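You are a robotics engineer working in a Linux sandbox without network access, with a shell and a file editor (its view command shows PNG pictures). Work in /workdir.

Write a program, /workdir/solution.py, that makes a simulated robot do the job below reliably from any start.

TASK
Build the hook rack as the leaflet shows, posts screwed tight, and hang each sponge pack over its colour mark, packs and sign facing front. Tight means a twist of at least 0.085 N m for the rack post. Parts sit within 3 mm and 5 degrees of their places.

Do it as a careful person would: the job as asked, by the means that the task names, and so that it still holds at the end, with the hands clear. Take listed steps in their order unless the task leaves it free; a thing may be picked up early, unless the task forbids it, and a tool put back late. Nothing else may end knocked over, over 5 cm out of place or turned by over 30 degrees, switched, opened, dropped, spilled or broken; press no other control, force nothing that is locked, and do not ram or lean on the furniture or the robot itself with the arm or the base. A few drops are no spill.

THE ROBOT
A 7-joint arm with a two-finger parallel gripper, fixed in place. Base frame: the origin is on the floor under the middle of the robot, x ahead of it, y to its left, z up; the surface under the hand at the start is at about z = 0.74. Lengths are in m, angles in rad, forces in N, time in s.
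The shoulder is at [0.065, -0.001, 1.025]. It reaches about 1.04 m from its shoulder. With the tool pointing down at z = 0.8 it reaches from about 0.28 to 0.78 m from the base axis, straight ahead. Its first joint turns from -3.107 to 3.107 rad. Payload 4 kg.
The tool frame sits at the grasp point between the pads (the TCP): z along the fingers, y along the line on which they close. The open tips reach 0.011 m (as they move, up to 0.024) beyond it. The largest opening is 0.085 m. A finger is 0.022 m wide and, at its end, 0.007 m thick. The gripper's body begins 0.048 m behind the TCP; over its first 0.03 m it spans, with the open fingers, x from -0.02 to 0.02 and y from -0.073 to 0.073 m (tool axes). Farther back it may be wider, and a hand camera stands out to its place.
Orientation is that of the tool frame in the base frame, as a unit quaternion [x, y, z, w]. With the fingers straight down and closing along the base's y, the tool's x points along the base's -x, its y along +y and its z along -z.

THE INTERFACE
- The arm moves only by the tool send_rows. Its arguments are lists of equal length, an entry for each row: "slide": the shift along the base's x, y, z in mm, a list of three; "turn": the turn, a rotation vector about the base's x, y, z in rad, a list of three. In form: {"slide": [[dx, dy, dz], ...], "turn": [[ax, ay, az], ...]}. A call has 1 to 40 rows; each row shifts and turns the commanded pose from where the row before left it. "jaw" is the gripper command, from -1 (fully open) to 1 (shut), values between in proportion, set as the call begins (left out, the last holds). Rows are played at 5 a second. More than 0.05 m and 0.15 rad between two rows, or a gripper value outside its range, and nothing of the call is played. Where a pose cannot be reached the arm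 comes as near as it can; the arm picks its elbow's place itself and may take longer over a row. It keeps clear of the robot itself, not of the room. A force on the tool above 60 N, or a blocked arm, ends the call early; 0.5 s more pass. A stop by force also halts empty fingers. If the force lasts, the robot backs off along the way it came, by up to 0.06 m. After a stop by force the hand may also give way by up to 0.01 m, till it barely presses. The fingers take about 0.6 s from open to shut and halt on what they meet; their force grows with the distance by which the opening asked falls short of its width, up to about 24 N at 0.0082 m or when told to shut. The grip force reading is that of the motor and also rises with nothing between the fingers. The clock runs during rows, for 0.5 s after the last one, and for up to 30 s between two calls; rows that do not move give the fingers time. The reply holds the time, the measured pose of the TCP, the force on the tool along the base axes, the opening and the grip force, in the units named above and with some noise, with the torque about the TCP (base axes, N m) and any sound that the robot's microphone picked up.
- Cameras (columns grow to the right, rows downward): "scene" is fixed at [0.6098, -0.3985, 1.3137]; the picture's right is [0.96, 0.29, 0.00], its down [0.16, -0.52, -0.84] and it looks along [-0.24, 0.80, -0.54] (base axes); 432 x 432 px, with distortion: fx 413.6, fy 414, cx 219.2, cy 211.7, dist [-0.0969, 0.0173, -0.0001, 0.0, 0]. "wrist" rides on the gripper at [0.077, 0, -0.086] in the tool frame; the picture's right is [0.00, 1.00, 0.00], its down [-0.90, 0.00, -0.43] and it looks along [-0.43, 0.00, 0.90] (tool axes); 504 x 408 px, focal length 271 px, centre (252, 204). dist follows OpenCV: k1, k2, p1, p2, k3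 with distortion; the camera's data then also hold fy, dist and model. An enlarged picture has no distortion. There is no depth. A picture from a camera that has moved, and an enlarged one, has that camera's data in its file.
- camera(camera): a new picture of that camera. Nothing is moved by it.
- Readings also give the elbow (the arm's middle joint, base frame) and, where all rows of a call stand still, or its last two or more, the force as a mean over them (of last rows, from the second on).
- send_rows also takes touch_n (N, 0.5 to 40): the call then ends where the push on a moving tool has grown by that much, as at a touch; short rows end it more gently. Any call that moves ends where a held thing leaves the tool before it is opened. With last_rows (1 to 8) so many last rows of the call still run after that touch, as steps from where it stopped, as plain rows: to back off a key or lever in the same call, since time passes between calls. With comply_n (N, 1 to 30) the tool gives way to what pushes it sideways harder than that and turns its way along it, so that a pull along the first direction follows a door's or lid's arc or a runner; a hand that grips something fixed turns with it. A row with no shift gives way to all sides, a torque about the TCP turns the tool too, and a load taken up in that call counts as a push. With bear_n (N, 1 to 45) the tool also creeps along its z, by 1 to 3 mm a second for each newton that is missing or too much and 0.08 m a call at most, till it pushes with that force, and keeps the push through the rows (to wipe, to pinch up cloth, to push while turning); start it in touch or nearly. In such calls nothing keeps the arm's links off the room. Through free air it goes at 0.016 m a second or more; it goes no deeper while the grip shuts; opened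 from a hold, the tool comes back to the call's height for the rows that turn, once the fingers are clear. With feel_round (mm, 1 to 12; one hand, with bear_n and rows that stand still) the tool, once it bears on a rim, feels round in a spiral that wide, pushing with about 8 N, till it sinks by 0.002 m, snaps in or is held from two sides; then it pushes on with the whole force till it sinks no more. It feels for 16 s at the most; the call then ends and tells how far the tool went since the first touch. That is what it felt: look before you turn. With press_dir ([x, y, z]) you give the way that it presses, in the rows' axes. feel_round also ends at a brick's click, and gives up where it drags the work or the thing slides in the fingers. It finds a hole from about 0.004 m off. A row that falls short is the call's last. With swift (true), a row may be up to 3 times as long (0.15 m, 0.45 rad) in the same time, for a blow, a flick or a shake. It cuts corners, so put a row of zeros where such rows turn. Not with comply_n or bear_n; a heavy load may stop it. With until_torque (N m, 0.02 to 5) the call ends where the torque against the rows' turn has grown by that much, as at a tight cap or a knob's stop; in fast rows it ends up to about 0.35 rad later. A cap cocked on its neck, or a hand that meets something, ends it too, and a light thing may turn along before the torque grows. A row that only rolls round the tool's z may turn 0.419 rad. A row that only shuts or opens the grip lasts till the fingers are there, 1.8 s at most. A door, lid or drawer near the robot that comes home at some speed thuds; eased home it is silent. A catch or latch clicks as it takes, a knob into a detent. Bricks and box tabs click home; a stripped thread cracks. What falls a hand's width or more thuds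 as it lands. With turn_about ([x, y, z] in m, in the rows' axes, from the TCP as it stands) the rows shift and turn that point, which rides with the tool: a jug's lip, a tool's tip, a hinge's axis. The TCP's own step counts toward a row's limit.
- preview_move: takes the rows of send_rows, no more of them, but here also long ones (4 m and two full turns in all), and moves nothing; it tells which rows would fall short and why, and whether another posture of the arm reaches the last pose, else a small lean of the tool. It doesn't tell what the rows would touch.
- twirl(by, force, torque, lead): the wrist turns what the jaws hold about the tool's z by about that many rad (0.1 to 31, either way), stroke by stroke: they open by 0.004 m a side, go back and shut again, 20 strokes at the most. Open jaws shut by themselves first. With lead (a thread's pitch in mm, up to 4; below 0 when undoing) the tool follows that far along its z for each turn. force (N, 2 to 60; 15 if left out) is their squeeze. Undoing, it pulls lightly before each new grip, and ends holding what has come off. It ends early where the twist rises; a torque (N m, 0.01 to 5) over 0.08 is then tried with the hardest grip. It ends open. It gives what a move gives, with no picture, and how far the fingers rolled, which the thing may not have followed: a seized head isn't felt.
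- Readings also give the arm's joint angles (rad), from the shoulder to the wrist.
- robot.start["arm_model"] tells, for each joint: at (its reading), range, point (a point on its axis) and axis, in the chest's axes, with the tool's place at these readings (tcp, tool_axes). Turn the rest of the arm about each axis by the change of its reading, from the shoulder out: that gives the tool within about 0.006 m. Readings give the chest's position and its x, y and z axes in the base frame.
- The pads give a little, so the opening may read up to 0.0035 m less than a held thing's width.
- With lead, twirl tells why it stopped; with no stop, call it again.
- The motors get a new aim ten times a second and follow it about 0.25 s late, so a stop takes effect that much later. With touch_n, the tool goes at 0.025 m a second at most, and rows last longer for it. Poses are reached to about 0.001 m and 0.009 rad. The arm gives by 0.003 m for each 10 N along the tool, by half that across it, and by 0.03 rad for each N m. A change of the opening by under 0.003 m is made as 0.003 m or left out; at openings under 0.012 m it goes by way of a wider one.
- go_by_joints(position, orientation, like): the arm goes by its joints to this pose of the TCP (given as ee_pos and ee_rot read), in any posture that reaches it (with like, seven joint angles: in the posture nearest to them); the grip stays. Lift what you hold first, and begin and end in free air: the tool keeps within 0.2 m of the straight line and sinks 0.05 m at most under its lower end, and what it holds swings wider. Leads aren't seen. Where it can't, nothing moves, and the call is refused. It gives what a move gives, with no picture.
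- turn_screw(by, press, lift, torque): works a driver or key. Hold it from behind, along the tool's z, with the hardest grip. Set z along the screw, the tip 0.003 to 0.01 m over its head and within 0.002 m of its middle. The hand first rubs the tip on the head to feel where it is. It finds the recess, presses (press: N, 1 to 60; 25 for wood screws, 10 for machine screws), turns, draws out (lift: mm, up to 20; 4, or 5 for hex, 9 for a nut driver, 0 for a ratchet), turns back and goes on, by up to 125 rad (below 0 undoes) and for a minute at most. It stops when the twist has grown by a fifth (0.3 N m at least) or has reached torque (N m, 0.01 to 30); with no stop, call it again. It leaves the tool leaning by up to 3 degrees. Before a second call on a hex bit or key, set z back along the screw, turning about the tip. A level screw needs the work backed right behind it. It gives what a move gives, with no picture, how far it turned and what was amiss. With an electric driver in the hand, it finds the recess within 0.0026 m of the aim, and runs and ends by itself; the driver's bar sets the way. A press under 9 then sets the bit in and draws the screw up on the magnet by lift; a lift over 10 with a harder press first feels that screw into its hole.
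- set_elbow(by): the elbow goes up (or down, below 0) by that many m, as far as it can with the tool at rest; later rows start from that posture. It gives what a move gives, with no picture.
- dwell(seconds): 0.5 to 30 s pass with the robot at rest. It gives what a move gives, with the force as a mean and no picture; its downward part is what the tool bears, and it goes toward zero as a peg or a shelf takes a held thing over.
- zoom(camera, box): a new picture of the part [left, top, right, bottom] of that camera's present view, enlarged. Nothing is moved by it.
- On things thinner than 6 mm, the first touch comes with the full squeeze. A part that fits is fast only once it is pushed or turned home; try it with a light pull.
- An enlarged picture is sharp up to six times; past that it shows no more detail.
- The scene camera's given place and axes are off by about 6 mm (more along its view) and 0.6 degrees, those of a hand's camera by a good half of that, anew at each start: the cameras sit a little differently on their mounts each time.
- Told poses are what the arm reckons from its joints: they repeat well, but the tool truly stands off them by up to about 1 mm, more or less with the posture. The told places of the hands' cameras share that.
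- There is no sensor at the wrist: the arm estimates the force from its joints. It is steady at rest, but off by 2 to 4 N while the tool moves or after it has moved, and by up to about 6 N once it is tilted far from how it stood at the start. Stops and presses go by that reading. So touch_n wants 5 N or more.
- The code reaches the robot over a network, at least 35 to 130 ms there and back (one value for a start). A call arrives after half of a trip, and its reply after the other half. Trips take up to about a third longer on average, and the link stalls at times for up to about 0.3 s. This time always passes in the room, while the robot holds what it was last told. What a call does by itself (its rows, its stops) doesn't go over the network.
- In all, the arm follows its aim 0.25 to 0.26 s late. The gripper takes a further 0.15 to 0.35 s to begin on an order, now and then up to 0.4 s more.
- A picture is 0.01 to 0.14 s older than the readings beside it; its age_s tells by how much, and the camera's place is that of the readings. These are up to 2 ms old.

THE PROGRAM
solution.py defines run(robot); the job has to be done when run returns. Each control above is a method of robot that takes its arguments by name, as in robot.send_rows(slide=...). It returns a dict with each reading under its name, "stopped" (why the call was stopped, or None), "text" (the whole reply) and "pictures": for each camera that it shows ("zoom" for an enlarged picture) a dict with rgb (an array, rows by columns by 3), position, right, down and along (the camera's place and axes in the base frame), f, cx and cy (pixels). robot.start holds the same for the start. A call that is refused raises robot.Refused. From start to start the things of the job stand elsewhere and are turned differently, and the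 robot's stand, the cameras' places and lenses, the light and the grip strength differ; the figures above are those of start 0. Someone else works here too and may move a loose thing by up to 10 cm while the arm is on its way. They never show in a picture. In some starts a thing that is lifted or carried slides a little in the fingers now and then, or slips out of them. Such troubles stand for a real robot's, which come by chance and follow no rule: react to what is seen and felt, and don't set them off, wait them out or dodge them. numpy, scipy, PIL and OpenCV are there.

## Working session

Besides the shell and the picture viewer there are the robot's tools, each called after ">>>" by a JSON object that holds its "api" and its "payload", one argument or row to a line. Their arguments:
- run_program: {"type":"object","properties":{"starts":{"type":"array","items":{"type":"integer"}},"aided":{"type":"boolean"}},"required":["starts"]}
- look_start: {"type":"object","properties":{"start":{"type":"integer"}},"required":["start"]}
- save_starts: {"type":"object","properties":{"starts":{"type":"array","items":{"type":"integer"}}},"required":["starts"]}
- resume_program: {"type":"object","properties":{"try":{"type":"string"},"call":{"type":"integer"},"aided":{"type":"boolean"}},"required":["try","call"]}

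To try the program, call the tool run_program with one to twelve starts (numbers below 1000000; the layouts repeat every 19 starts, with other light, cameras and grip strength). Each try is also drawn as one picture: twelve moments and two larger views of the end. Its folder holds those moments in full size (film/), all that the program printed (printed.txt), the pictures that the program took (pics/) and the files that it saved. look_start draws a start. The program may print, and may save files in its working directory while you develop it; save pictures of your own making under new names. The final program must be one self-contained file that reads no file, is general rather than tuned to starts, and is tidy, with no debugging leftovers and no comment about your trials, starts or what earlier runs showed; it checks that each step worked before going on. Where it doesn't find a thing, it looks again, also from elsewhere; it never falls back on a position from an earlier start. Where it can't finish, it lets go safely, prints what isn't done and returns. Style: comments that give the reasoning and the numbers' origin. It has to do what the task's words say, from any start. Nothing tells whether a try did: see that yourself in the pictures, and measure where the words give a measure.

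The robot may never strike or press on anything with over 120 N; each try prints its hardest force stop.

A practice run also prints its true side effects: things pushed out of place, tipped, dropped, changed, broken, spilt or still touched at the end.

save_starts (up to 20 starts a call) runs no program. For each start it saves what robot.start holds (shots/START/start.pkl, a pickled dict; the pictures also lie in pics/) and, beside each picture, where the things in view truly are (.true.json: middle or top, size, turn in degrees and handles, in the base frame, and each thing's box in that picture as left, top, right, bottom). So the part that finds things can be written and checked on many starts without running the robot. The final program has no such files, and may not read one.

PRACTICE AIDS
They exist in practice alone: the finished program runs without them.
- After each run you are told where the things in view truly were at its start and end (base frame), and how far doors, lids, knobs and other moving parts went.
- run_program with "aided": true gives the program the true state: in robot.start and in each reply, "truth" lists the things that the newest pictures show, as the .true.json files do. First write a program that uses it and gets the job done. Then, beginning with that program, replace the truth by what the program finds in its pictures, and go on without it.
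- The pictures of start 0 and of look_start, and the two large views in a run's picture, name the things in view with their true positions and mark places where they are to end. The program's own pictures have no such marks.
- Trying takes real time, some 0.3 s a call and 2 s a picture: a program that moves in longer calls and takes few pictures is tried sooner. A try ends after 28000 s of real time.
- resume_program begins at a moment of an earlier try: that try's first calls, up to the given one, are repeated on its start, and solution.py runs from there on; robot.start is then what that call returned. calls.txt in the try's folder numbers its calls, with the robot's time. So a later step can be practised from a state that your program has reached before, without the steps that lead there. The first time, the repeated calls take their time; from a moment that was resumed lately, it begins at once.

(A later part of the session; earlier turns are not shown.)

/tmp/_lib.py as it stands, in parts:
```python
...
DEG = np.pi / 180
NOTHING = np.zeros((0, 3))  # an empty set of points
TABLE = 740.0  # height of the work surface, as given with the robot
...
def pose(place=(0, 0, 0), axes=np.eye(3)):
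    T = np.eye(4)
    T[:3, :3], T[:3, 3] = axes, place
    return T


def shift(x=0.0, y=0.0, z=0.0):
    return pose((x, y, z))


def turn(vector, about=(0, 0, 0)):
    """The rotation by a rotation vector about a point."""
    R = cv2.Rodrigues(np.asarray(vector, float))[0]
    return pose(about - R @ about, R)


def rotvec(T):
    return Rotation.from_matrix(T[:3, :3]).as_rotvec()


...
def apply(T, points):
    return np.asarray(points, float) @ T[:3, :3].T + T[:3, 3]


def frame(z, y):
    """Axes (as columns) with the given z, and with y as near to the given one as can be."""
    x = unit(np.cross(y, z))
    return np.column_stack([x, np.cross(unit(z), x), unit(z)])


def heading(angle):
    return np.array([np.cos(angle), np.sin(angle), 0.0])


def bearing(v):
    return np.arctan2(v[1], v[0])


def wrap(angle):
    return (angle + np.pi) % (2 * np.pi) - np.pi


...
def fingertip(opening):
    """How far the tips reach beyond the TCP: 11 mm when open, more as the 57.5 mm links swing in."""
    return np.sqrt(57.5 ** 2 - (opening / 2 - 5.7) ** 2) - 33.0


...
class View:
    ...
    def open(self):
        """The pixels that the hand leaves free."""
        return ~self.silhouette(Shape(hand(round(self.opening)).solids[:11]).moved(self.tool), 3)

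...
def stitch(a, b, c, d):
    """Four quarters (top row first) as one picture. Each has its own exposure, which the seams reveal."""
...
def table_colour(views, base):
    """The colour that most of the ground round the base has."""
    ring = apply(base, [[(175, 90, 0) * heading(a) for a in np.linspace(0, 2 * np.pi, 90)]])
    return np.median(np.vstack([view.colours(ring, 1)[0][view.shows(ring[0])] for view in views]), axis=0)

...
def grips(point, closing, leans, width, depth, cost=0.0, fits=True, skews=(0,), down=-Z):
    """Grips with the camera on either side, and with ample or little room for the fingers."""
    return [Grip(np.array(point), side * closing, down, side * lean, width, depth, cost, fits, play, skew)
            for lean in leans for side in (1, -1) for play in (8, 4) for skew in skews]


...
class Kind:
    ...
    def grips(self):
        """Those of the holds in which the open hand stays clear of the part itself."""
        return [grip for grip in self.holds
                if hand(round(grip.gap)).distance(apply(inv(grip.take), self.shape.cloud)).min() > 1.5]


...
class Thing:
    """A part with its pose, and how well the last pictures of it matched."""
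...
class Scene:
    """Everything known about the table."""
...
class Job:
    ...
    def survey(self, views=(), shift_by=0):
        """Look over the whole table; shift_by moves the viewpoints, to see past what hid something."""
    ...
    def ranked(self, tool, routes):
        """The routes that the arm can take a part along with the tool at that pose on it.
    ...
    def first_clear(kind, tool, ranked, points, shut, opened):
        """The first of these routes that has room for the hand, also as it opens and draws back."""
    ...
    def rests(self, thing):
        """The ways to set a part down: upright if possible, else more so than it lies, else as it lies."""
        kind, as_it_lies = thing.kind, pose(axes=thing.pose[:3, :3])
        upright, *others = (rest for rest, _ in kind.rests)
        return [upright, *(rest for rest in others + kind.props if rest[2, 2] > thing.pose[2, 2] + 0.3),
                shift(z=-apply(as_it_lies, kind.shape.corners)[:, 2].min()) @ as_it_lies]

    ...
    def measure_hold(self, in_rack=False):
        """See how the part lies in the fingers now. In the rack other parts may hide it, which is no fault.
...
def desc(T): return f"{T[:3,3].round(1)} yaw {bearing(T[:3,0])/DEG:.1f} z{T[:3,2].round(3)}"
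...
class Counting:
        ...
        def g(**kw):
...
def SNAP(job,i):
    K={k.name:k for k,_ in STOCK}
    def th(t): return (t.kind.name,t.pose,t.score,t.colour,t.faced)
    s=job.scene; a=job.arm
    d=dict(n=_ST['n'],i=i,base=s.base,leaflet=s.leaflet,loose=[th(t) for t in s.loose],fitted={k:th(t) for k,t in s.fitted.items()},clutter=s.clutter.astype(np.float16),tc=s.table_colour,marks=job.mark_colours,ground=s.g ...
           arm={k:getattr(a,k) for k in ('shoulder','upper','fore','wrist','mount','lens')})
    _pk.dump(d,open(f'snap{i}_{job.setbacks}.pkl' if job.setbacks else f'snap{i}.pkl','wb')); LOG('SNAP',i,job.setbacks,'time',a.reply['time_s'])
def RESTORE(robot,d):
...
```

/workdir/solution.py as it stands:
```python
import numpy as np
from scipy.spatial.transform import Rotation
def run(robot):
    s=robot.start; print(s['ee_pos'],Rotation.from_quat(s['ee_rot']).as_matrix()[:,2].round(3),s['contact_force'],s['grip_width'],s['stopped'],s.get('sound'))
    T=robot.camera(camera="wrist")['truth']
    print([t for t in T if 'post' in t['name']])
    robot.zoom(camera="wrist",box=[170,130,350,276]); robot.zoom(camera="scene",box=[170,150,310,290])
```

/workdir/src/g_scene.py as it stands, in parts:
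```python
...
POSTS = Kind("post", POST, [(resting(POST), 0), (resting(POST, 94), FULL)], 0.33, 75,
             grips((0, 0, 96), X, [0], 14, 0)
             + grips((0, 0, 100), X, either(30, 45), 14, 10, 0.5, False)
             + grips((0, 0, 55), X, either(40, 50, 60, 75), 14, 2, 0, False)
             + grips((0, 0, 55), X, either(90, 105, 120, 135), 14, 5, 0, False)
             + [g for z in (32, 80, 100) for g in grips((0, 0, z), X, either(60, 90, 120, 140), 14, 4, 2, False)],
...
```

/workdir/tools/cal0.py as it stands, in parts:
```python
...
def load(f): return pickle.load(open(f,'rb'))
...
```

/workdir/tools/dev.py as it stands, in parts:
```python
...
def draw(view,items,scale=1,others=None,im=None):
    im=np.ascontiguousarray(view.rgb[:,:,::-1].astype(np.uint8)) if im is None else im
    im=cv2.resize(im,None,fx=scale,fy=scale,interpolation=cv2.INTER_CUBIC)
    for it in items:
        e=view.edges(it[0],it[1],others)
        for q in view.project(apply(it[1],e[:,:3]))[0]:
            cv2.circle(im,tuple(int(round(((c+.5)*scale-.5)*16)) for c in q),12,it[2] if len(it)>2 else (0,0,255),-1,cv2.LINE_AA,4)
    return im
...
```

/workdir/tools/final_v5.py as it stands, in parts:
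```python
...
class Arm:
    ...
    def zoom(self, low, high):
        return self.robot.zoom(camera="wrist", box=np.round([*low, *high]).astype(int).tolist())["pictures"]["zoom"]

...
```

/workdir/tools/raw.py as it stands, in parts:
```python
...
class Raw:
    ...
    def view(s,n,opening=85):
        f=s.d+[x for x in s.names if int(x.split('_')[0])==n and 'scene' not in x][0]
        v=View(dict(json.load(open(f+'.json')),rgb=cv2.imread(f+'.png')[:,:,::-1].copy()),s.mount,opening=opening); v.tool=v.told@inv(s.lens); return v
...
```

>>> {"api": "resume_program", "payload": {
  "try": "064_start151",
  "call": 142,
  "aided": true
}}

```text
start 151: the program ran to its end; ended at 350 s after 3 calls; force stops 0; side effects: hr post1 is still touched; picture: runs/065_start151/film.png
truly, at the start (base frame, m): hook rack base middle [0.504, 0.406, 0.751], turned -47.0 degrees; notched bar middle [0.334, 0.268, 0.749], turned -54.0 degrees; saddle hook middle [0.537, 0.143, 0.755], turned -17.0 degrees; saddle hook middle [0.589, 0.135, 0.771], turned -32.0 degrees; saddle hook middle [0.627, 0.111, 0.771], turned -32.0 degrees; pink sponge pack middle [0.29, 0.498, 0.785], turned 174.0 degrees; orange sponge pack middle [0.391, 0.592, 0.785], turned -73.0 degrees; purple sponge pack middle [0.192, 0.4, 0.785], turned -24.0 degrees; hook rack sign middle [0.448, 0.31, 0.766], turned -51.0 degrees; rack post middle [0.642, 0.273, 0.818], turned 143.0 degrees; rack post middle [0.771, 0.28, 0.818], turned 110.0 degrees; wrapped soap middle [0.661, -0.039, 0.765], turned -45.0 degrees; lip balm middle [0.714, 0.014, 0.773], turned -45.0 degrees; hook holder middle [0.601, 0.153, 0.76], turned -32.0 degrees; face cream jar middle [0.765, 0.065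, 0.762], turned -45.0 degrees; roll-on perfume middle [0.813, 0.113, 0.78], turned -45.0 degrees
truly, at the end (base frame, m): hook rack base middle [0.504, 0.406, 0.751], turned -47.0 degrees; notched bar middle [0.334, 0.268, 0.749], turned -54.0 degrees; saddle hook middle [0.537, 0.143, 0.755], turned -17.0 degrees; saddle hook middle [0.589, 0.135, 0.771], turned -32.0 degrees; saddle hook middle [0.627, 0.111, 0.771], turned -32.0 degrees; pink sponge pack middle [0.29, 0.498, 0.785], turned 174.0 degrees; hook rack sign middle [0.448, 0.31, 0.766], turned -51.0 degrees; rack post middle [0.444, 0.522, 0.831], turned -174.0 degrees; rack post middle [0.616, 0.339, 0.841], turned 173.0 degrees; hook holder middle [0.601, 0.153, 0.76], turned -32.0 degrees; hook rack leaflet middle [0.696, 0.599, 0.873], turned -43.0 degrees; roll-on perfume middle [0.813, 0.113, 0.78], turned -45.0 degrees; serum bottle middle [0.857, 0.157, 0.784], turned -45.0 degrees; face cream jar middle [0.765, 0.065, 0.762], turned -45.0 degrees; lip balm middle [0.714, 0.014, 0.773], turned -45.0 degrees; wrapped soap middle [0.661, -0.039, 0.765], turned -45.0 degrees
truly, parts that move: brown carton right top flap turns from 90 (shut) to 0 (open) degrees: -0 at the start, -0 to -0 on the way, -0 at the end; brown carton right bottom flap turns from 90 (shut) to 0 (open) degrees: -0 at the start, -0 to -0 on the way, -0 at the end; brown carton right wall turns from 90 (shut) to 0 (open) degrees: 2 at the start, 2 to 2 on the way, 2 at the end
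[0.6137, 0.3375, 0.9327] [ 0.003  0.028 -1.   ] [0.1, -0.9, 1.5] 0.0081 None None
[{'name': 'rack post', 'centre': [0.444, 0.522, 0.831], 'size': [0.03, 0.03, 0.157], 'yaw': -174.0, 'tilt': 0, 'foot_top_z': [0.752, 0.909]}, {'name': 'rack post', 'centre': [0.616, 0.339, 0.841], 'size': [0.03, 0.03, 0.157], 'yaw': 173.0, 'tilt': 1, 'foot_top_z': [0.762, 0.92]}]
```

```bash
cd /workdir && cp tools/final_v5.py solution.py; ls runs/065_start151/pics | tail -12; python3 - <<'EOF'
import cv2,glob,numpy as np
F=sorted(glob.glob('/workdir/runs/065_start151/pics/*zoom.png'))[-2:]+['/workdir/runs/064_start151/pics/162_zoom.png']
I=[cv2.imread(f) for f in F]
cv2.imwrite('/workdir/view/m.png',np.hstack([cv2.resize(i,(int(i.shape[1]*540/i.shape[0]),540)) for i in I]))
EOF
```

```text
166_wrist.json
166_wrist.png
167_zoom.json
167_zoom.png
168_zoom.json
168_zoom.png
```

View /workdir/view/m.png

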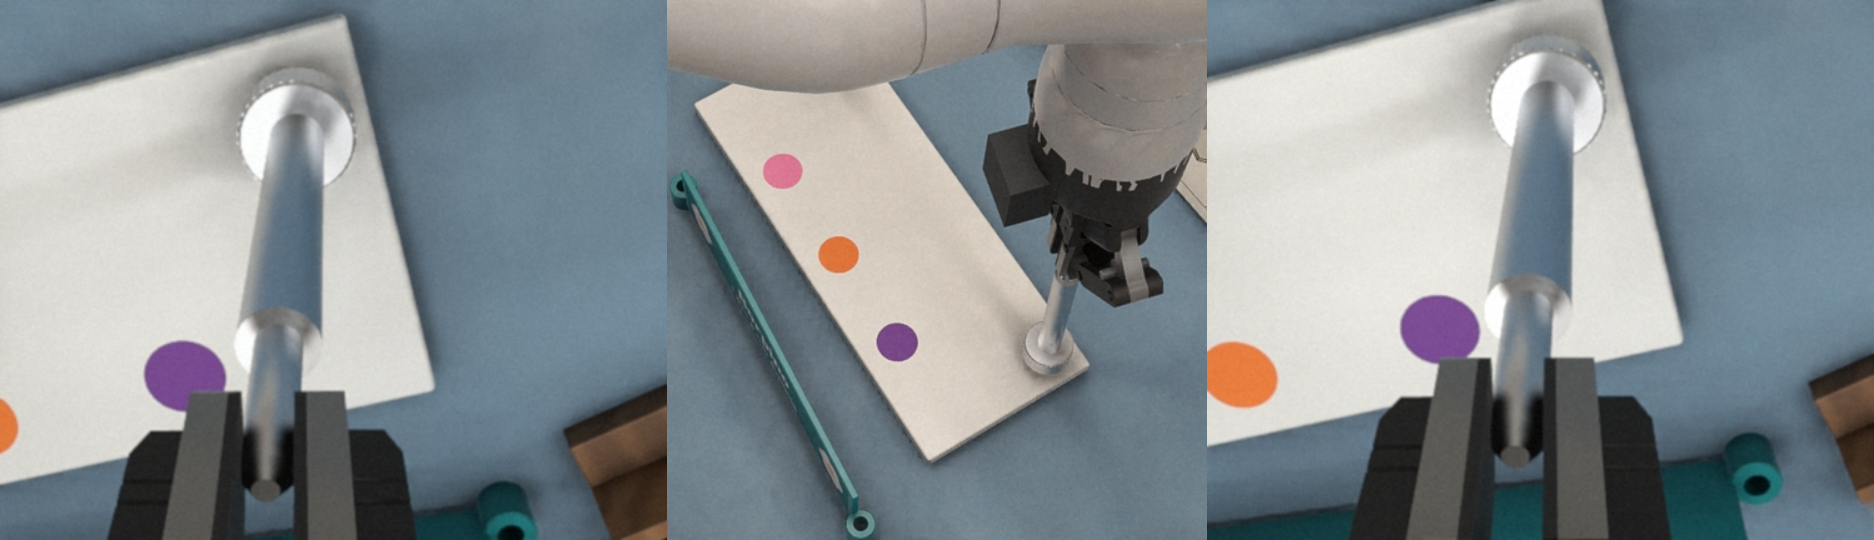

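```bash
cd /workdir && for f in $(grep -l regrip runs/*/log.txt); do echo $f; grep -B6 regrip $f | grep -E "hold|short|stopped" | tail -4 | cut -c1-130; done 2>/dev/null | tail -60; grep -n "POSTS = " -B12 -A10 src/g_scene.py; grep -n "def grips" -A22 src/g_scene.py
```

```text
runs/031_start1/log.txt
[104] short 7.76 7.77 [-1.8 -0.1  0. ] 13.5
[106] hold [-2.41  0.51 16.89] [-2.26 -4.41 -0.11] 0.48
[108] stopped [572.6 178.3 895. ] [-0.4 -0.6  0.3] 13.5 stopped in row 21: the force on the tool changed by as much as was asked; 
[108] short 7.28 7.22 [-0.4 -0.6  0.3] 13.5
runs/045_start257/log.txt
[142] hold [-0.09 -0.26 25.34] [-0.19  0.47  0.  ] 0.49
[144] hold [-0.06 -0.05 25.65] [-0.33  0.46 -0.02] 0.45
[146] stopped [440.6 397.9 901.8] [-0.5 -0.9  1.8] 8.0 stopped in row 13: the force on the tool changed by as much as was asked; t
[146] short 4.62 4.58 [-0.5 -0.9  1.8] 8.0
60-        self.sag = 45 if np.ptp(shape.corners, axis=0).max() > 150 else 20
61-
62-    @cached_property
63-    def grips(self):
64-        """Those of the holds in which the open hand stays clear of the part itself."""
65-        return [grip for grip in self.holds
66-                if hand(round(grip.gap)).distance(apply(inv(grip.take), self.shape.cloud)).min() > 1.5]
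67-
68-
69-HALF, FULL = np.pi, 2 * np.pi
70-# A post can be screwed in only if it is held from above. Leaning grips, near its centre of mass,
71-# serve to stand it up or to fetch it from afar.
72:POSTS = Kind("post", POST, [(resting(POST), 0), (resting(POST, 94), FULL)], 0.33, 75,
73-             grips((0, 0, 96), X, [0], 14, 0)
74-             + grips((0, 0, 100), X, either(30, 45), 14, 10, 0.5, False)
75-             + grips((0, 0, 55), X, either(40, 50, 60, 75), 14, 2, 0, False)
76-             + grips((0, 0, 55), X, either(90, 105, 120, 135), 14, 5, 0, False)
77-             + [g for z in (32, 80, 100) for g in grips((0, 0, z), X, either(60, 90, 120, 140), 14, 4, 2, False)],
78-             spins=np.arange(24) * 15 * DEG, leans=[(x, 0) for x in (15, 30, 50, 70, 82, 104, 115)],
79-             glint=Shape([rod((0, 0, 0), (0, 0, 14), 15), rod((0, 0, 14), (0, 0, SHOULDER), 5),
80-                          rod((0, 0, SHOULDER), (0, 0, POST_HEIGHT), 3.2)], step=1))
81-# Bar and sign are held off their middle, toward the camera, so that it sees one of the rings.
82-# A bar that lies on its side is fitted with the hand level. One on its back is toppled on its side.
28:def grips(point, closing, leans, width, depth, cost=0.0, fits=True, skews=(0,), down=-Z):
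29-    """Grips with the camera on either side, and with ample or little room for the fingers."""
30-    return [Grip(np.array(point), side * closing, down, side * lean, width, depth, cost, fits, play, skew)
31-            for lean in leans for side in (1, -1) for play in (8, 4) for skew in skews]
32-
33-
34-def either(*angles):
35-    return sorted({*angles, *(-a for a in angles)})
36-
37-
38-class Kind:
39-    """A kind of part.
40-
41-    rests lists the ways in which it may lie, the usual ones first, each with the turn about the
42-    vertical after which its edges look the same. spins are the turns about its own z that make no
43-    difference to the job. sure is the least share of edges that a clear view of it confirms. back is
44-    how far from a grip the fingertips are well above the whole part. front gives points of its
45-    printed face that are pale and points that are coloured; on its back they aren't both. glint is a
46-    shape with the edges that show best from afar. leans are the turns about x and y (in degrees) near
47-    which it may be found after it has dropped onto something. props are the turns about x at which
48-    it is let go when no grip can stand it up at once: it then leans on a post, or topples on.
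49-    """
50-
--
63:    def grips(self):
64-        """Those of the holds in which the open hand stays clear of the part itself."""
65-        return [grip for grip in self.holds
66-                if hand(round(grip.gap)).distance(apply(inv(grip.take), self.shape.cloud)).min() > 1.5]
67-
68-
69-HALF, FULL = np.pi, 2 * np.pi
70-# A post can be screwed in only if it is held from above. Leaning grips, near its centre of mass,
71-# serve to stand it up or to fetch it from afar.
72-POSTS = Kind("post", POST, [(resting(POST), 0), (resting(POST, 94), FULL)], 0.33, 75,
73-             grips((0, 0, 96), X, [0], 14, 0)
74-             + grips((0, 0, 100), X, either(30, 45), 14, 10, 0.5, False)
75-             + grips((0, 0, 55), X, either(40, 50, 60, 75), 14, 2, 0, False)
76-             + grips((0, 0, 55), X, either(90, 105, 120, 135), 14, 5, 0, False)
77-             + [g for z in (32, 80, 100) for g in grips((0, 0, z), X, either(60, 90, 120, 140), 14, 4, 2, False)],
78-             spins=np.arange(24) * 15 * DEG, leans=[(x, 0) for x in (15, 30, 50, 70, 82, 104, 115)],
79-             glint=Shape([rod((0, 0, 0), (0, 0, 14), 15), rod((0, 0, 14), (0, 0, SHOULDER), 5),
80-                          rod((0, 0, SHOULDER), (0, 0, POST_HEIGHT), 3.2)], step=1))
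81-# Bar and sign are held off their middle, toward the camera, so that it sees one of the rings.
82-# A bar that lies on its side is fitted with the hand level. One on its back is toppled on its side.
83-BARS = Kind("bar", BAR, [(resting(BAR), HALF), (resting(BAR, 90), FULL)], 0.5, 45,
84-            [g for x in (-42, 42) for g in grips((x, 0, 3), Y, [0], 6, 0)
85-             + grips((x, 0, 6), Y, either(0, 15, 30), 6, 0, 0.2, skews=either(0, 7, 14)) if g.tool[0, 0] * x > 0]
```

```bash
cd /workdir && for d in runs/04[4-8]_* runs/058_* runs/06[34]_*; do awk '{printf "%s ", $4}' $d/calls.txt | grep -oE "camera (send_rows |zoom ){2,}twirl" | sed "s|^|$d |"; done; cat > /tmp/t3.py <<'EOF'
exec(open('/workdir/tools/raw.py').read())
r=Raw('064_start151',(504,406,-47))
ims=[]
for n in (160,162):
    v=r.view(n,8.1); print(n,desc(v.tool))
    job=Job.__new__(Job); job.scene=Scene(r.base); job.scene.leaflet=shift(3000,0,0)
    job.arm=a=Arm.__new__(Arm); a.tool=v.tool; a.opening=8.1; a.close_up=lambda p:v
    if n==160:
        grip=POSTS.grips[0]; hold=inv(grip.tool)
    job.grip=grip; job.hold=hold; job.held=Thing(POSTS,v.tool@hold)
    job.measure_hold(); hold=job.hold; T=job.held.pose; print(desc(T))
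    pads_,closing=apply(a.tool,(0,0,fingertip(8.1)-8)),a.tool[:3,1]; axes=frame(closing,0.05*a.tool[:3,2]-Z)
    res=[]
    for s in range(24,66,3):
        G=pose(s*axes[:,1])@v.tool@inv(grip.tool)
        for sl in ((3,3,0.3,0.5,0.5,4),(3,3,0.3,3,0.5,4)):
            F,sc=fit(POST,G,[v],sl,(3,1.5,0.7,0.4),None,axes,pads_); D=inv(a.tool)@F@grip.tool; q=Z*(fingertip(8.1)-8)
            print(s,apply(D,q)-q,rotvec(D)/DEG,round(sc,2),end='   |   '); res.append((sc,F))
        print()
    ims.append(draw(v,[(POST,T),(POST,max(res,key=lambda x:x[0])[1],(0,255,0))],2))
cv2.imwrite('/workdir/view/m.png',np.hstack(ims))
EOF
python3 /tmp/t3.py
```

```text
runs/045_start257 camera send_rows send_rows send_rows twirl
runs/046_start257 camera send_rows zoom twirl
runs/064_start151 camera send_rows send_rows send_rows twirl
cal [ 4.44 -1.59 -4.69] [503.32 406.49 739.93] yaw -46.91 z[ 0. -0.  1.] 0.8540642579528986
160 [614.41 338.69 938.32] yaw 28.12 z[ 0.01  0.01 -1.  ]
hold [-0.2   0.93 46.43] [-1.39  0.22 -0.  ] 0.46
[617.03 336.88 771.44] yaw -61.89 z[-0.02  0.01  1.  ]
24 [-0.4   0.59 23.68] [-1.18  0.51  0.02] 0.3   |   24 [-0.44  0.45 23.45] [-1.32  0.58  0.  ] 0.3   |   
27 [-0.23  0.66 26.4 ] [-1.11 -0.14  0.01] 0.32   |   27 [-0.42  0.48 26.65] [-1.34  0.28  0.  ] 0.33   |   
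30 [ 0.46  0.73 31.01] [-1.12 -0.9  -0.02] 0.34   |   30 [ 0.54  0.65 30.47] [-1.27 -0.42  0.01] 0.37   |   
33 [-0.39  0.7  33.43] [-1.26  0.19  0.01] 0.39   |   33 [-0.41  0.65 33.4 ] [-1.32  0.22  0.  ] 0.39   |   
36 [-0.14  0.78 37.08] [-1.26 -0.27  0.02] 0.43   |   36 [-0.38  0.73 37.65] [-1.36 -0.08  0.01] 0.43   |   
39 [ 0.04  0.81 39.24] [-1.27 -0.56  0.01] 0.41   |   39 [-0.03  0.78 39.71] [-1.32 -0.61  0.  ] 0.42   |   
42 [-0.34  0.87 43.09] [-1.23 -0.32 -0.01] 0.42   |   42 [-0.42  0.87 43.73] [-1.31  0.01 -0.01] 0.41   |   
45 [-0.27  0.9  45.69] [-1.29 -0.46 -0.01] 0.43   |   45 [-0.39  0.9  47.14] [-1.49  0.58  0.  ] 0.47   |   
48 [ 0.35  1.04 50.02] [-1.42 -0.12  0.03] 0.52   |   48 [ 0.22  1.03 50.61] [-1.58  0.02  0.02] 0.53   |   
51 [-1.19  1.04 53.75] [-1.36  0.51  0.01] 0.57   |   51 [-0.29  1.03 51.81] [-1.51  0.01  0.02] 0.56   |   
54 [-1.55  1.05 54.41] [-1.36  0.6   0.02] 0.57   |   54 [-1.53  0.99 54.57] [-1.44  0.55  0.01] 0.57   |   
57 [-0.86  1.24 58.76] [-1.21 -0.79  0.01] 0.62   |   57 [-0.76  1.21 58.55] [-1.26 -0.79  0.02] 0.61   |   
60 [-1.01  1.23 59.08] [-1.21 -0.75  0.01] 0.62   |   60 [-1.05  1.22 59.1 ] [-1.25 -0.73  0.02] 0.61   |   
63 [ 0.25  1.34 61.71] [-1.15 -2.07 -0.03] 0.59   |   63 [ 0.2   1.33 61.79] [-1.18 -2.04  0.  ] 0.59   |   
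162 [614.65 337.91 940.41] yaw 28.13 z[-0.    0.03 -1.  ]
hold [-0.6   1.15 60.58] [-1.31 -1.34 -0.03] 0.58
[613.55 338.65 759.35] yaw -61.82 z[0.01 0.   1.  ]
24 [ 0.19  0.55 23.44] [-1.2   0.19  0.01] 0.36   |   24 [ 0.29  0.46 23.79] [-1.32  0.09 -0.01] 0.37   |   
27 [ 0.15  0.58 25.88] [-1.14 -0.25 -0.  ] 0.38   |   27 [ 0.35  0.52 26.53] [-1.28 -0.43 -0.01] 0.38   |   
30 [ 0.62  0.64 29.46] [-1.17 -0.77 -0.02] 0.36   |   30 [ 0.72  0.59 29.97] [-1.28 -0.8  -0.02] 0.37   |   
33 [ 0.84  0.82 35.22] [-1.2  -0.41 -0.01] 0.47   |   33 [ 0.7   0.76 35.47] [-1.27 -0.38 -0.02] 0.47   |   
36 [ 0.7   0.84 36.29] [-1.18 -0.47 -0.01] 0.46   |   36 [ 0.61  0.8  36.66] [-1.24 -0.48 -0.02] 0.46   |   
39 [ 0.29  0.82 37.29] [-1.19 -0.38 -0.01] 0.46   |   39 [ 0.12  0.78 38.17] [-1.27 -0.44 -0.01] 0.46   |   
42 [ 0.56  0.89 41.46] [-1.2  -1.18 -0.02] 0.46   |   42 [ 0.36  0.85 41.46] [-1.26 -1.06 -0.01] 0.47   |   
45 [ 0.16  0.88 42.33] [-1.2  -1.07 -0.02] 0.45   |   45 [ 0.2   0.86 42.83] [-1.25 -1.18 -0.01] 0.47   |   
48 [ 0.44  1.08 49.95] [-1.25 -0.26 -0.01] 0.54   |   48 [ 0.95  1.08 49.03] [-1.39  0.06 -0.01] 0.53   |   
51 [ 0.54  1.1  50.44] [-1.35  0.04  0.02] 0.53   |   51 [ 0.52  1.08 50.52] [-1.4   0.06  0.  ] 0.53   |   
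54 [-0.5   1.06 52.63] [-1.34  0.43  0.03] 0.53   |   54 [-0.06  1.07 51.68] [-1.44  0.25  0.  ] 0.54   |   
57 [ 0.02  1.2  56.66] [-1.24 -0.61 -0.02] 0.52   |   57 [ 0.14  1.18 56.39] [-1.32 -0.6  -0.01] 0.55   |   
60 [-0.67  1.19 57.98] [-1.21 -0.57 -0.01] 0.55   |   60 [-0.24  1.18 57.2 ] [-1.3  -0.53 -0.  ] 0.55   |   
63 [ 0.58  1.32 60.33] [-1.16 -1.65 -0.04] 0.54   |   63 [ 0.41  1.28 59.5 ] [-1.22 -1.39 -0.01] 0.54   |   
```

View /workdir/view/m.png

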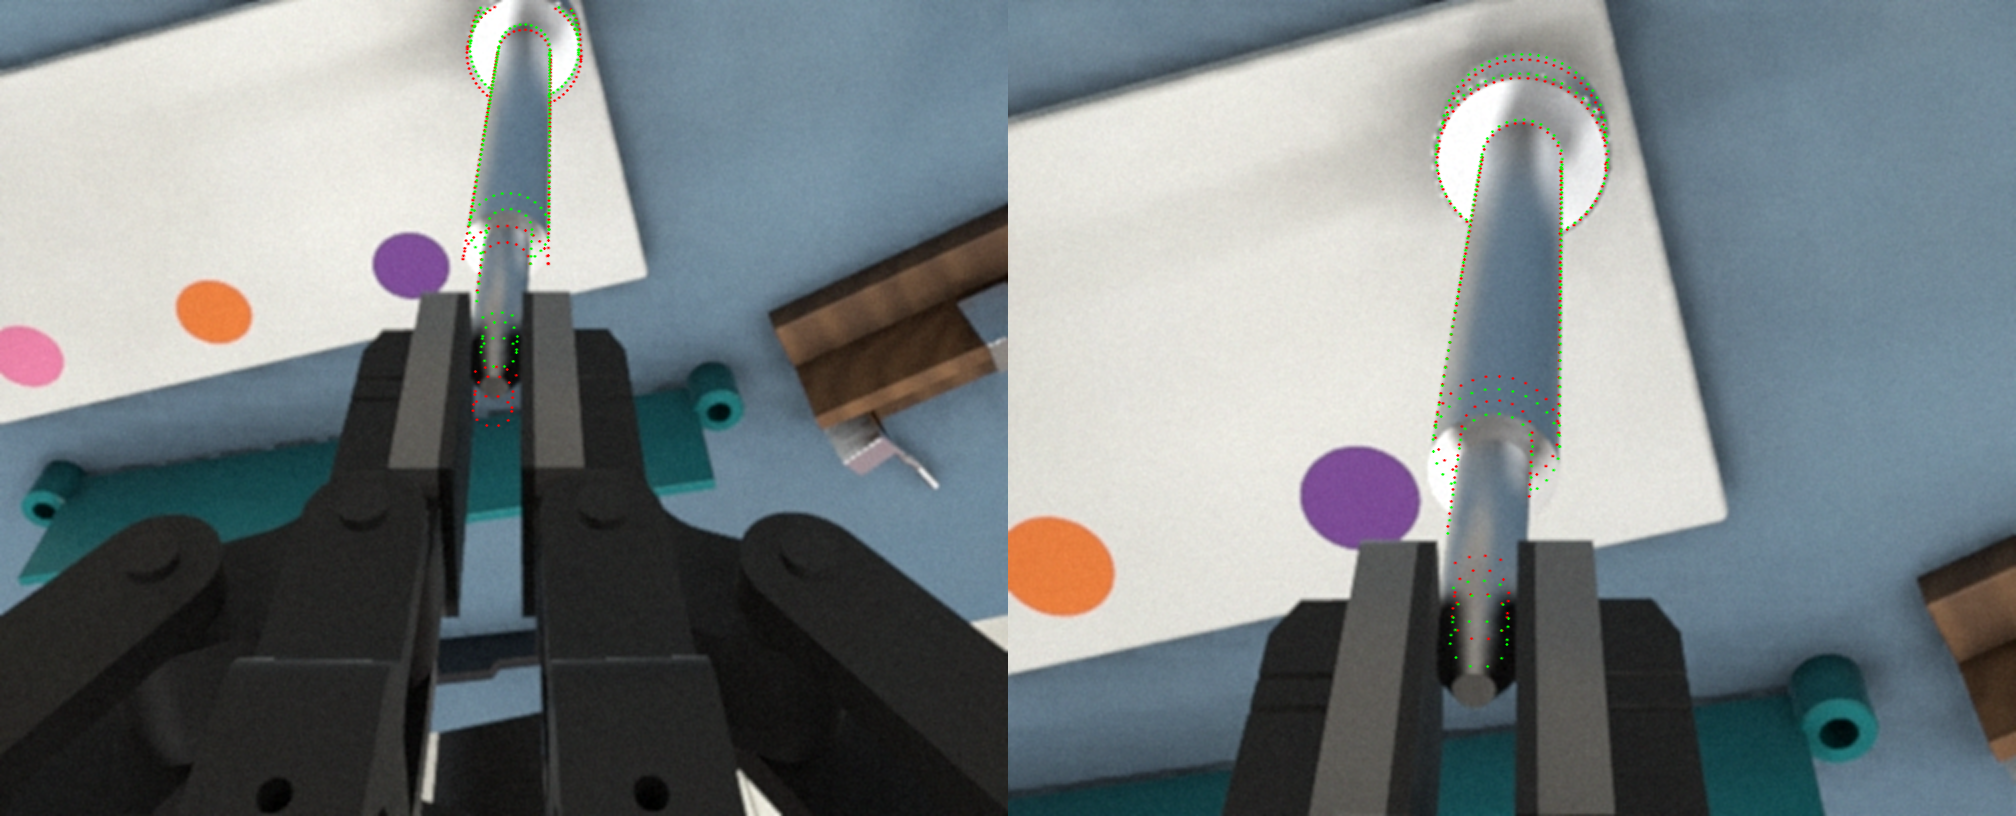

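```bash
cd /workdir && python3 - <<'EOF'
import glob,re
out=[]
for f in sorted(glob.glob('runs/0[2-9]*/log.txt')):
    L=open(f).read().split('\n'); h=s=None
    for l in L:
        if '] hold' in l: h=re.findall(r'-?\d+\.\d*',l)[2]
        if '] short' in l or '] pushed' in l: s=l.split()[2]
        if '] twirl' in l and s: out.append((float(s),float(h),f[5:17])); s=None
out.sort(); print(len(out),out[:8],out[-8:]); print([o for o in out if o[1]>4])
EOF
cat > /tmp/t4.py <<'EOF'
exec(open('/workdir/tools/raw.py').read())
r=Raw('064_start151',(504,406,-47))
st=load('/workdir/shots/18/start.pkl')
class R: start=st
a=Arm(R); a.mount=r.mount
def mos(n):
    P=[]
    for k in range(4):
        f=r.d+f'{n+k:03d}_zoom'; P.append(dict(json.load(open(f+'.json')),rgb=cv2.imread(f+'.png')[:,:,::-1].copy()))
    return a.view(dict(P[0],rgb=stitch(*(p['rgb'] for p in P))))
job=Job.__new__(Job); job.arm=a; job.held=None; job.setbacks=0; job.scene=sc=Scene(r.base)
V=[r.view(n) for n in (20,24,28,32,35,40)]; sc.table_colour=table_colour(V,sc.base)
Q=[mos(n) for n in (45,50,56,61,67,74,206,211,216,221,227,233)]
job.look_from=lambda *x:None; a.mosaic=lambda:Q.pop(0)
job.survey(V)
posts=[t for t in sc.loose if t.kind is POSTS]
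sc.loose.remove(posts[0]); posts[0].pose=sc.base@SLOTS[0].place; sc.fitted['left post']=posts[0]; sc.loose.remove(posts[1])
job.survey([r.view(n) for n in (200,202,204)])
for t in sc.loose: print(t.kind.name,desc(t.pose),round(t.score,2))
job.mark_colours=None; SNAP(job,0); os.rename('snap0.pkl','/tmp/s151.pkl')
EOF
cd /tmp && python3 /tmp/t4.py | tail -14
```

```text
113 [(0.1, 15.09, '038_start112'), (2.22, 7.99, '046_start257'), (2.9, 6.59, '025_start11/'), (3.11, 6.8, '028_start17/'), (3.63, 6.97, '020_start15/'), (3.83, 41.4, '028_start18/'), (3.84, 8.38, '020_start12/'), (3.94, 0.61, '038_start105')] [(6.68, -0.42, '045_start115'), (6.74, -1.66, '045_start236'), (6.81, -1.23, '046_start204'), (6.86, 10.14, '028_start17/'), (7.02, -0.45, '046_start204'), (7.18, -1.49, '037_start103'), (7.28, 16.89, '031_start1/l'), (7.36, -1.53, '045_start118')]
[(0.1, 15.09, '038_start112'), (2.22, 7.99, '046_start257'), (2.9, 6.59, '025_start11/'), (3.11, 6.8, '028_start17/'), (3.63, 6.97, '020_start15/'), (3.83, 41.4, '028_start18/'), (3.84, 8.38, '020_start12/'), (4.09, 7.97, '029_start17/'), (4.19, 8.9, '029_start13/'), (4.61, 19.18, '020_start12/'), (4.62, 25.65, '045_start257'), (4.64, 8.67, '020_start13/'), (4.86, 8.02, '029_start0/l'), (4.9, 7.8, '025_start8/l'), (4.93, 8.56, '025_start3/l'), (5.0, 8.2, '025_start12/'), (5.33, 8.68, '025_start12/'), (5.5, 9.03, '028_start14/'), (5.54, 9.46, '025_start8/l'), (5.62, 9.19, '020_start8/l'), (5.93, 9.4, '020_start18/'), (5.97, 9.9, '028_start13/'), (6.02, 9.76, '025_start9/l'), (6.1, 9.89, '020_start8/l'), (6.21, 10.55, '028_start14/'), (6.31, 10.7, '025_start3/l'), (6.32, 10.38, '029_start8/l'), (6.39, 10.43, '025_start11/'), (6.41, 9.34, '029_start15/'), (6.42, 9.31, '028_start15/'), (6.63, 10.79, '020_start15/'), (6.86, 10.14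, '028_start17/'), (7.28, 16.89, '031_start1/l')]
cal [ 4.44 -1.59 -4.69] [503.32 406.49 739.93] yaw -46.91 z[ 0. -0.  1.] 0.8540642579528986
stock sign448,310,766:0.67 bar334,269,748:0.59 pack391,592,785:0.66 pack290,498,785:0.61 pack192,400,784:0.59 post642,273,819:0.59 post771,281,818:0.58 holder601,153,759:0.59 hook628,112,770:0.56 hook590,136,770:0.56 hook537,144,755:0.53
stock sign448,310,765:0.63 bar334,269,748:0.58 pack391,592,785:0.61 pack290,499,785:0.56 pack192,400,785:0.60 holder602,153,759:0.65 hook628,111,770:0.54 hook590,135,769:0.57 hook538,144,754:0.49
sign [448.11 309.89 739.28] yaw 128.63 z[-0. -0.  1.] 0.63
bar [334.2  268.42 738.95] yaw 126.40 z[0.02 0.01 1.  ] 0.58
pack [391.25 592.78 740.06] yaw 106.49 z[-0.   -0.01  1.  ] 0.61
pack [289.58 498.85 739.73] yaw 173.98 z[ 0.   -0.01  1.  ] 0.56
pack [192.14 400.24 739.57] yaw 156.66 z[-0.   -0.01  1.  ] 0.6
holder [605.54 159.97 738.94] yaw -32.34 z[-0.   -0.01  1.  ] 0.65
hook [643.18 135.48 779.72] yaw -32.93 z[-0.05 -0.03  1.  ] 0.54
hook [605.24 159.41 778.74] yaw -32.68 z[-0.05 -0.04  1.  ] 0.57
hook [545.13 167.96 770.8 ] yaw -17.42 z[-0.09 -0.29  0.95] 0.49
SNAP 0 0 time 0.0
```

```bash
cd /workdir && sed -n 1,27p src/g_scene.py; grep -n "def inland" -B12 -A22 src/g_scene.py | head -60; cat > /tmp/t5.py <<'EOF'
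exec(open('/workdir/tools/dev.py').read())
LOG=lambda *a:None
d=load('/tmp/s151.pkl'); job=RESTORE(None,d); a=job.arm; sc=job.scene
pts=NOTHING
for r in (740,780,810,840,870,900):
    row=[]
    for yaw in range(0,360,20):
        rest=turn(Z*(yaw+18)*DEG)@POSTS.rests[1][0]; T=pose(a.shoulder*[1,1,0]+TABLE*Z+r*heading(18*DEG))@shift(*-apply(rest,POSTS.middle)[:2])@rest
        starts=[[T@turn(Z*s)] for s in POSTS.spins]
        c=min(job.first_clear(POSTS,g.take,job.ranked(g.take,starts),pts,g.width,g.gap)[0] for g in POSTS.grips)
        row.append('%3s'%('-' if c==np.inf else round(c)))
    print(r,*row)
print('    ',*['%3d'%(wrap(bearing((turn(Z*y*DEG)@POSTS.rests[1][0])[:3,2]))/DEG) for y in range(0,360,20)])
EOF
time python3 /tmp/t5.py
```

```text
# ---------------------------------------------------------------- what is where

def resting(shape, about_x=0, about_y=0):
    """The shape turned by these degrees, with its lowest point at height 0."""
    R = turn(Y * about_y * DEG) @ turn(X * about_x * DEG)
    return shift(z=-apply(R, shape.corners)[:, 2].min()) @ R


class Grip:
    """A way to hold a part: the tool's pose in the part's frame.

    The fingertips end depth beyond the point and come along down, but for a lean (in degrees) about
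    the line on which they close. They open by play on each side first. Not every grip will do for
    fitting the part. To reach a thin part far out, the hand may take it askew, tipped toward one
    pad: the part rights itself between the pads as they close.
    """

    def __init__(self, point, closing, down, lean, width, depth, cost, fits, play, skew):
        approach = turn(closing * lean * DEG)[:3, :3] @ down
        self.tool = pose(point + approach * (depth - fingertip(width)), frame(approach, closing))
        self.take = self.tool @ turn(X * skew * DEG, Z * (fingertip(width) - 8))
        self.width, self.gap, self.fits = width, width + 2 * play, fits
        self.cost = cost + abs(lean) / 40 + abs(skew) / 10 + (8 - play) / 6


309-
310-    def note_ground(self, bare):
311-        """Note what is surely table. The floor may look the same, so bare points count only in the
312-        rectangle that the standing things span; the leaflet stands square to the table's edges."""
313-        standing = [thing.solid for thing in self.loose if thing.score > 1.2 * thing.kind.sure]
314-        corners = np.vstack([s.corners for s in [*standing, BASE.moved(self.base), LEAFLET.moved(self.leaflet)]])
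315-        corners = corners[corners[:, 2] < TABLE + 6]
316-        spanned, square = apply(inv(self.leaflet), corners)[:, :2], apply(inv(self.leaflet), bare)[:, :2]
317-        within = ((square > spanned.min(0) - 10) & (square < spanned.max(0) + 10)).all(1)
318-        ground = np.vstack([self.ground, corners[:, :2], bare[within, :2]])
319-        self.ground = ground[ConvexHull(ground).vertices]
320-
321:    def inland(self, points):
322-        """How far points lie within what is surely table."""
323-        sides = ConvexHull(self.ground).equations
324-        return -(points[..., :2] @ sides[:, :2].T + sides[:, 2]).max(-1)
325-
326-    def on_table(self, points):
327-        return self.inland(points) > 0
328-
329-    def move_rack(self, base):
330-        for thing in self.fitted.values():
331-            thing.pose = base @ inv(self.base) @ thing.pose
332-        self.base = base
333-
334-    def remeasure_rack(self, views, slack):
335-        """Move the base, and all that is fitted to it, to where the views show them."""
336-        parts = [solid for thing in self.fitted.values() for solid in thing.solid.moved(inv(self.base)).solids]
337-        rack = Shape(BASE.solids + parts, BASE.drawn, 3)
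338-        others = sum((thing.solid for thing in self.loose), LEAFLET.moved(self.leaflet))
339-        near, far = (fit(rack, self.base, views, (by, by, 0.1, 0.01, 0.01, by / 4), (*reaches, 1.5, 0.7, 0.5), others)
340-                     for by, reaches in ((slack, [2 * slack]), (6, [8, 4])))
341-        base, score = far if far[1] > near[1] + 0.1 else near  # it hardly moves unless it was knocked
342-        LOG('rack', apply(inv(self.base), base[:3, 3]), round(rotvec(base @ inv(self.base))[2] / DEG, 2), round(score, 2), round(far[1] - near[1], 2))
343-        self.adrift = score < 0.35  # a true match is about twice as good
740   1   1   0   1   1   2   2   3   3   3   3   3   3   3   3   2   2   1
780   1   1   1   1   2   2   3   3   3   3   3   3   3   3   3   3   2   2
810   -   2   2   2   2   3   3   3   4   -   3   3   3   3   3   3   3   3
840   -   -   -   2   2   3   3   -   -   -   -   4   3   3   3   3   4   -
870   -   -   -   3   3   3   4   -   -   -   -   -   4   4   4   4   -   -
900   -   -   -   -   4   4   -   -   -   -   -   -   4   4   4   4   -   -
     -90 -70 -49 -30 -10   9  29  49  70  90 109 130 149 170 -170 -149 -130 -110
real	0m43.775s
user	0m43.793s
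sys	0m0.108s
```

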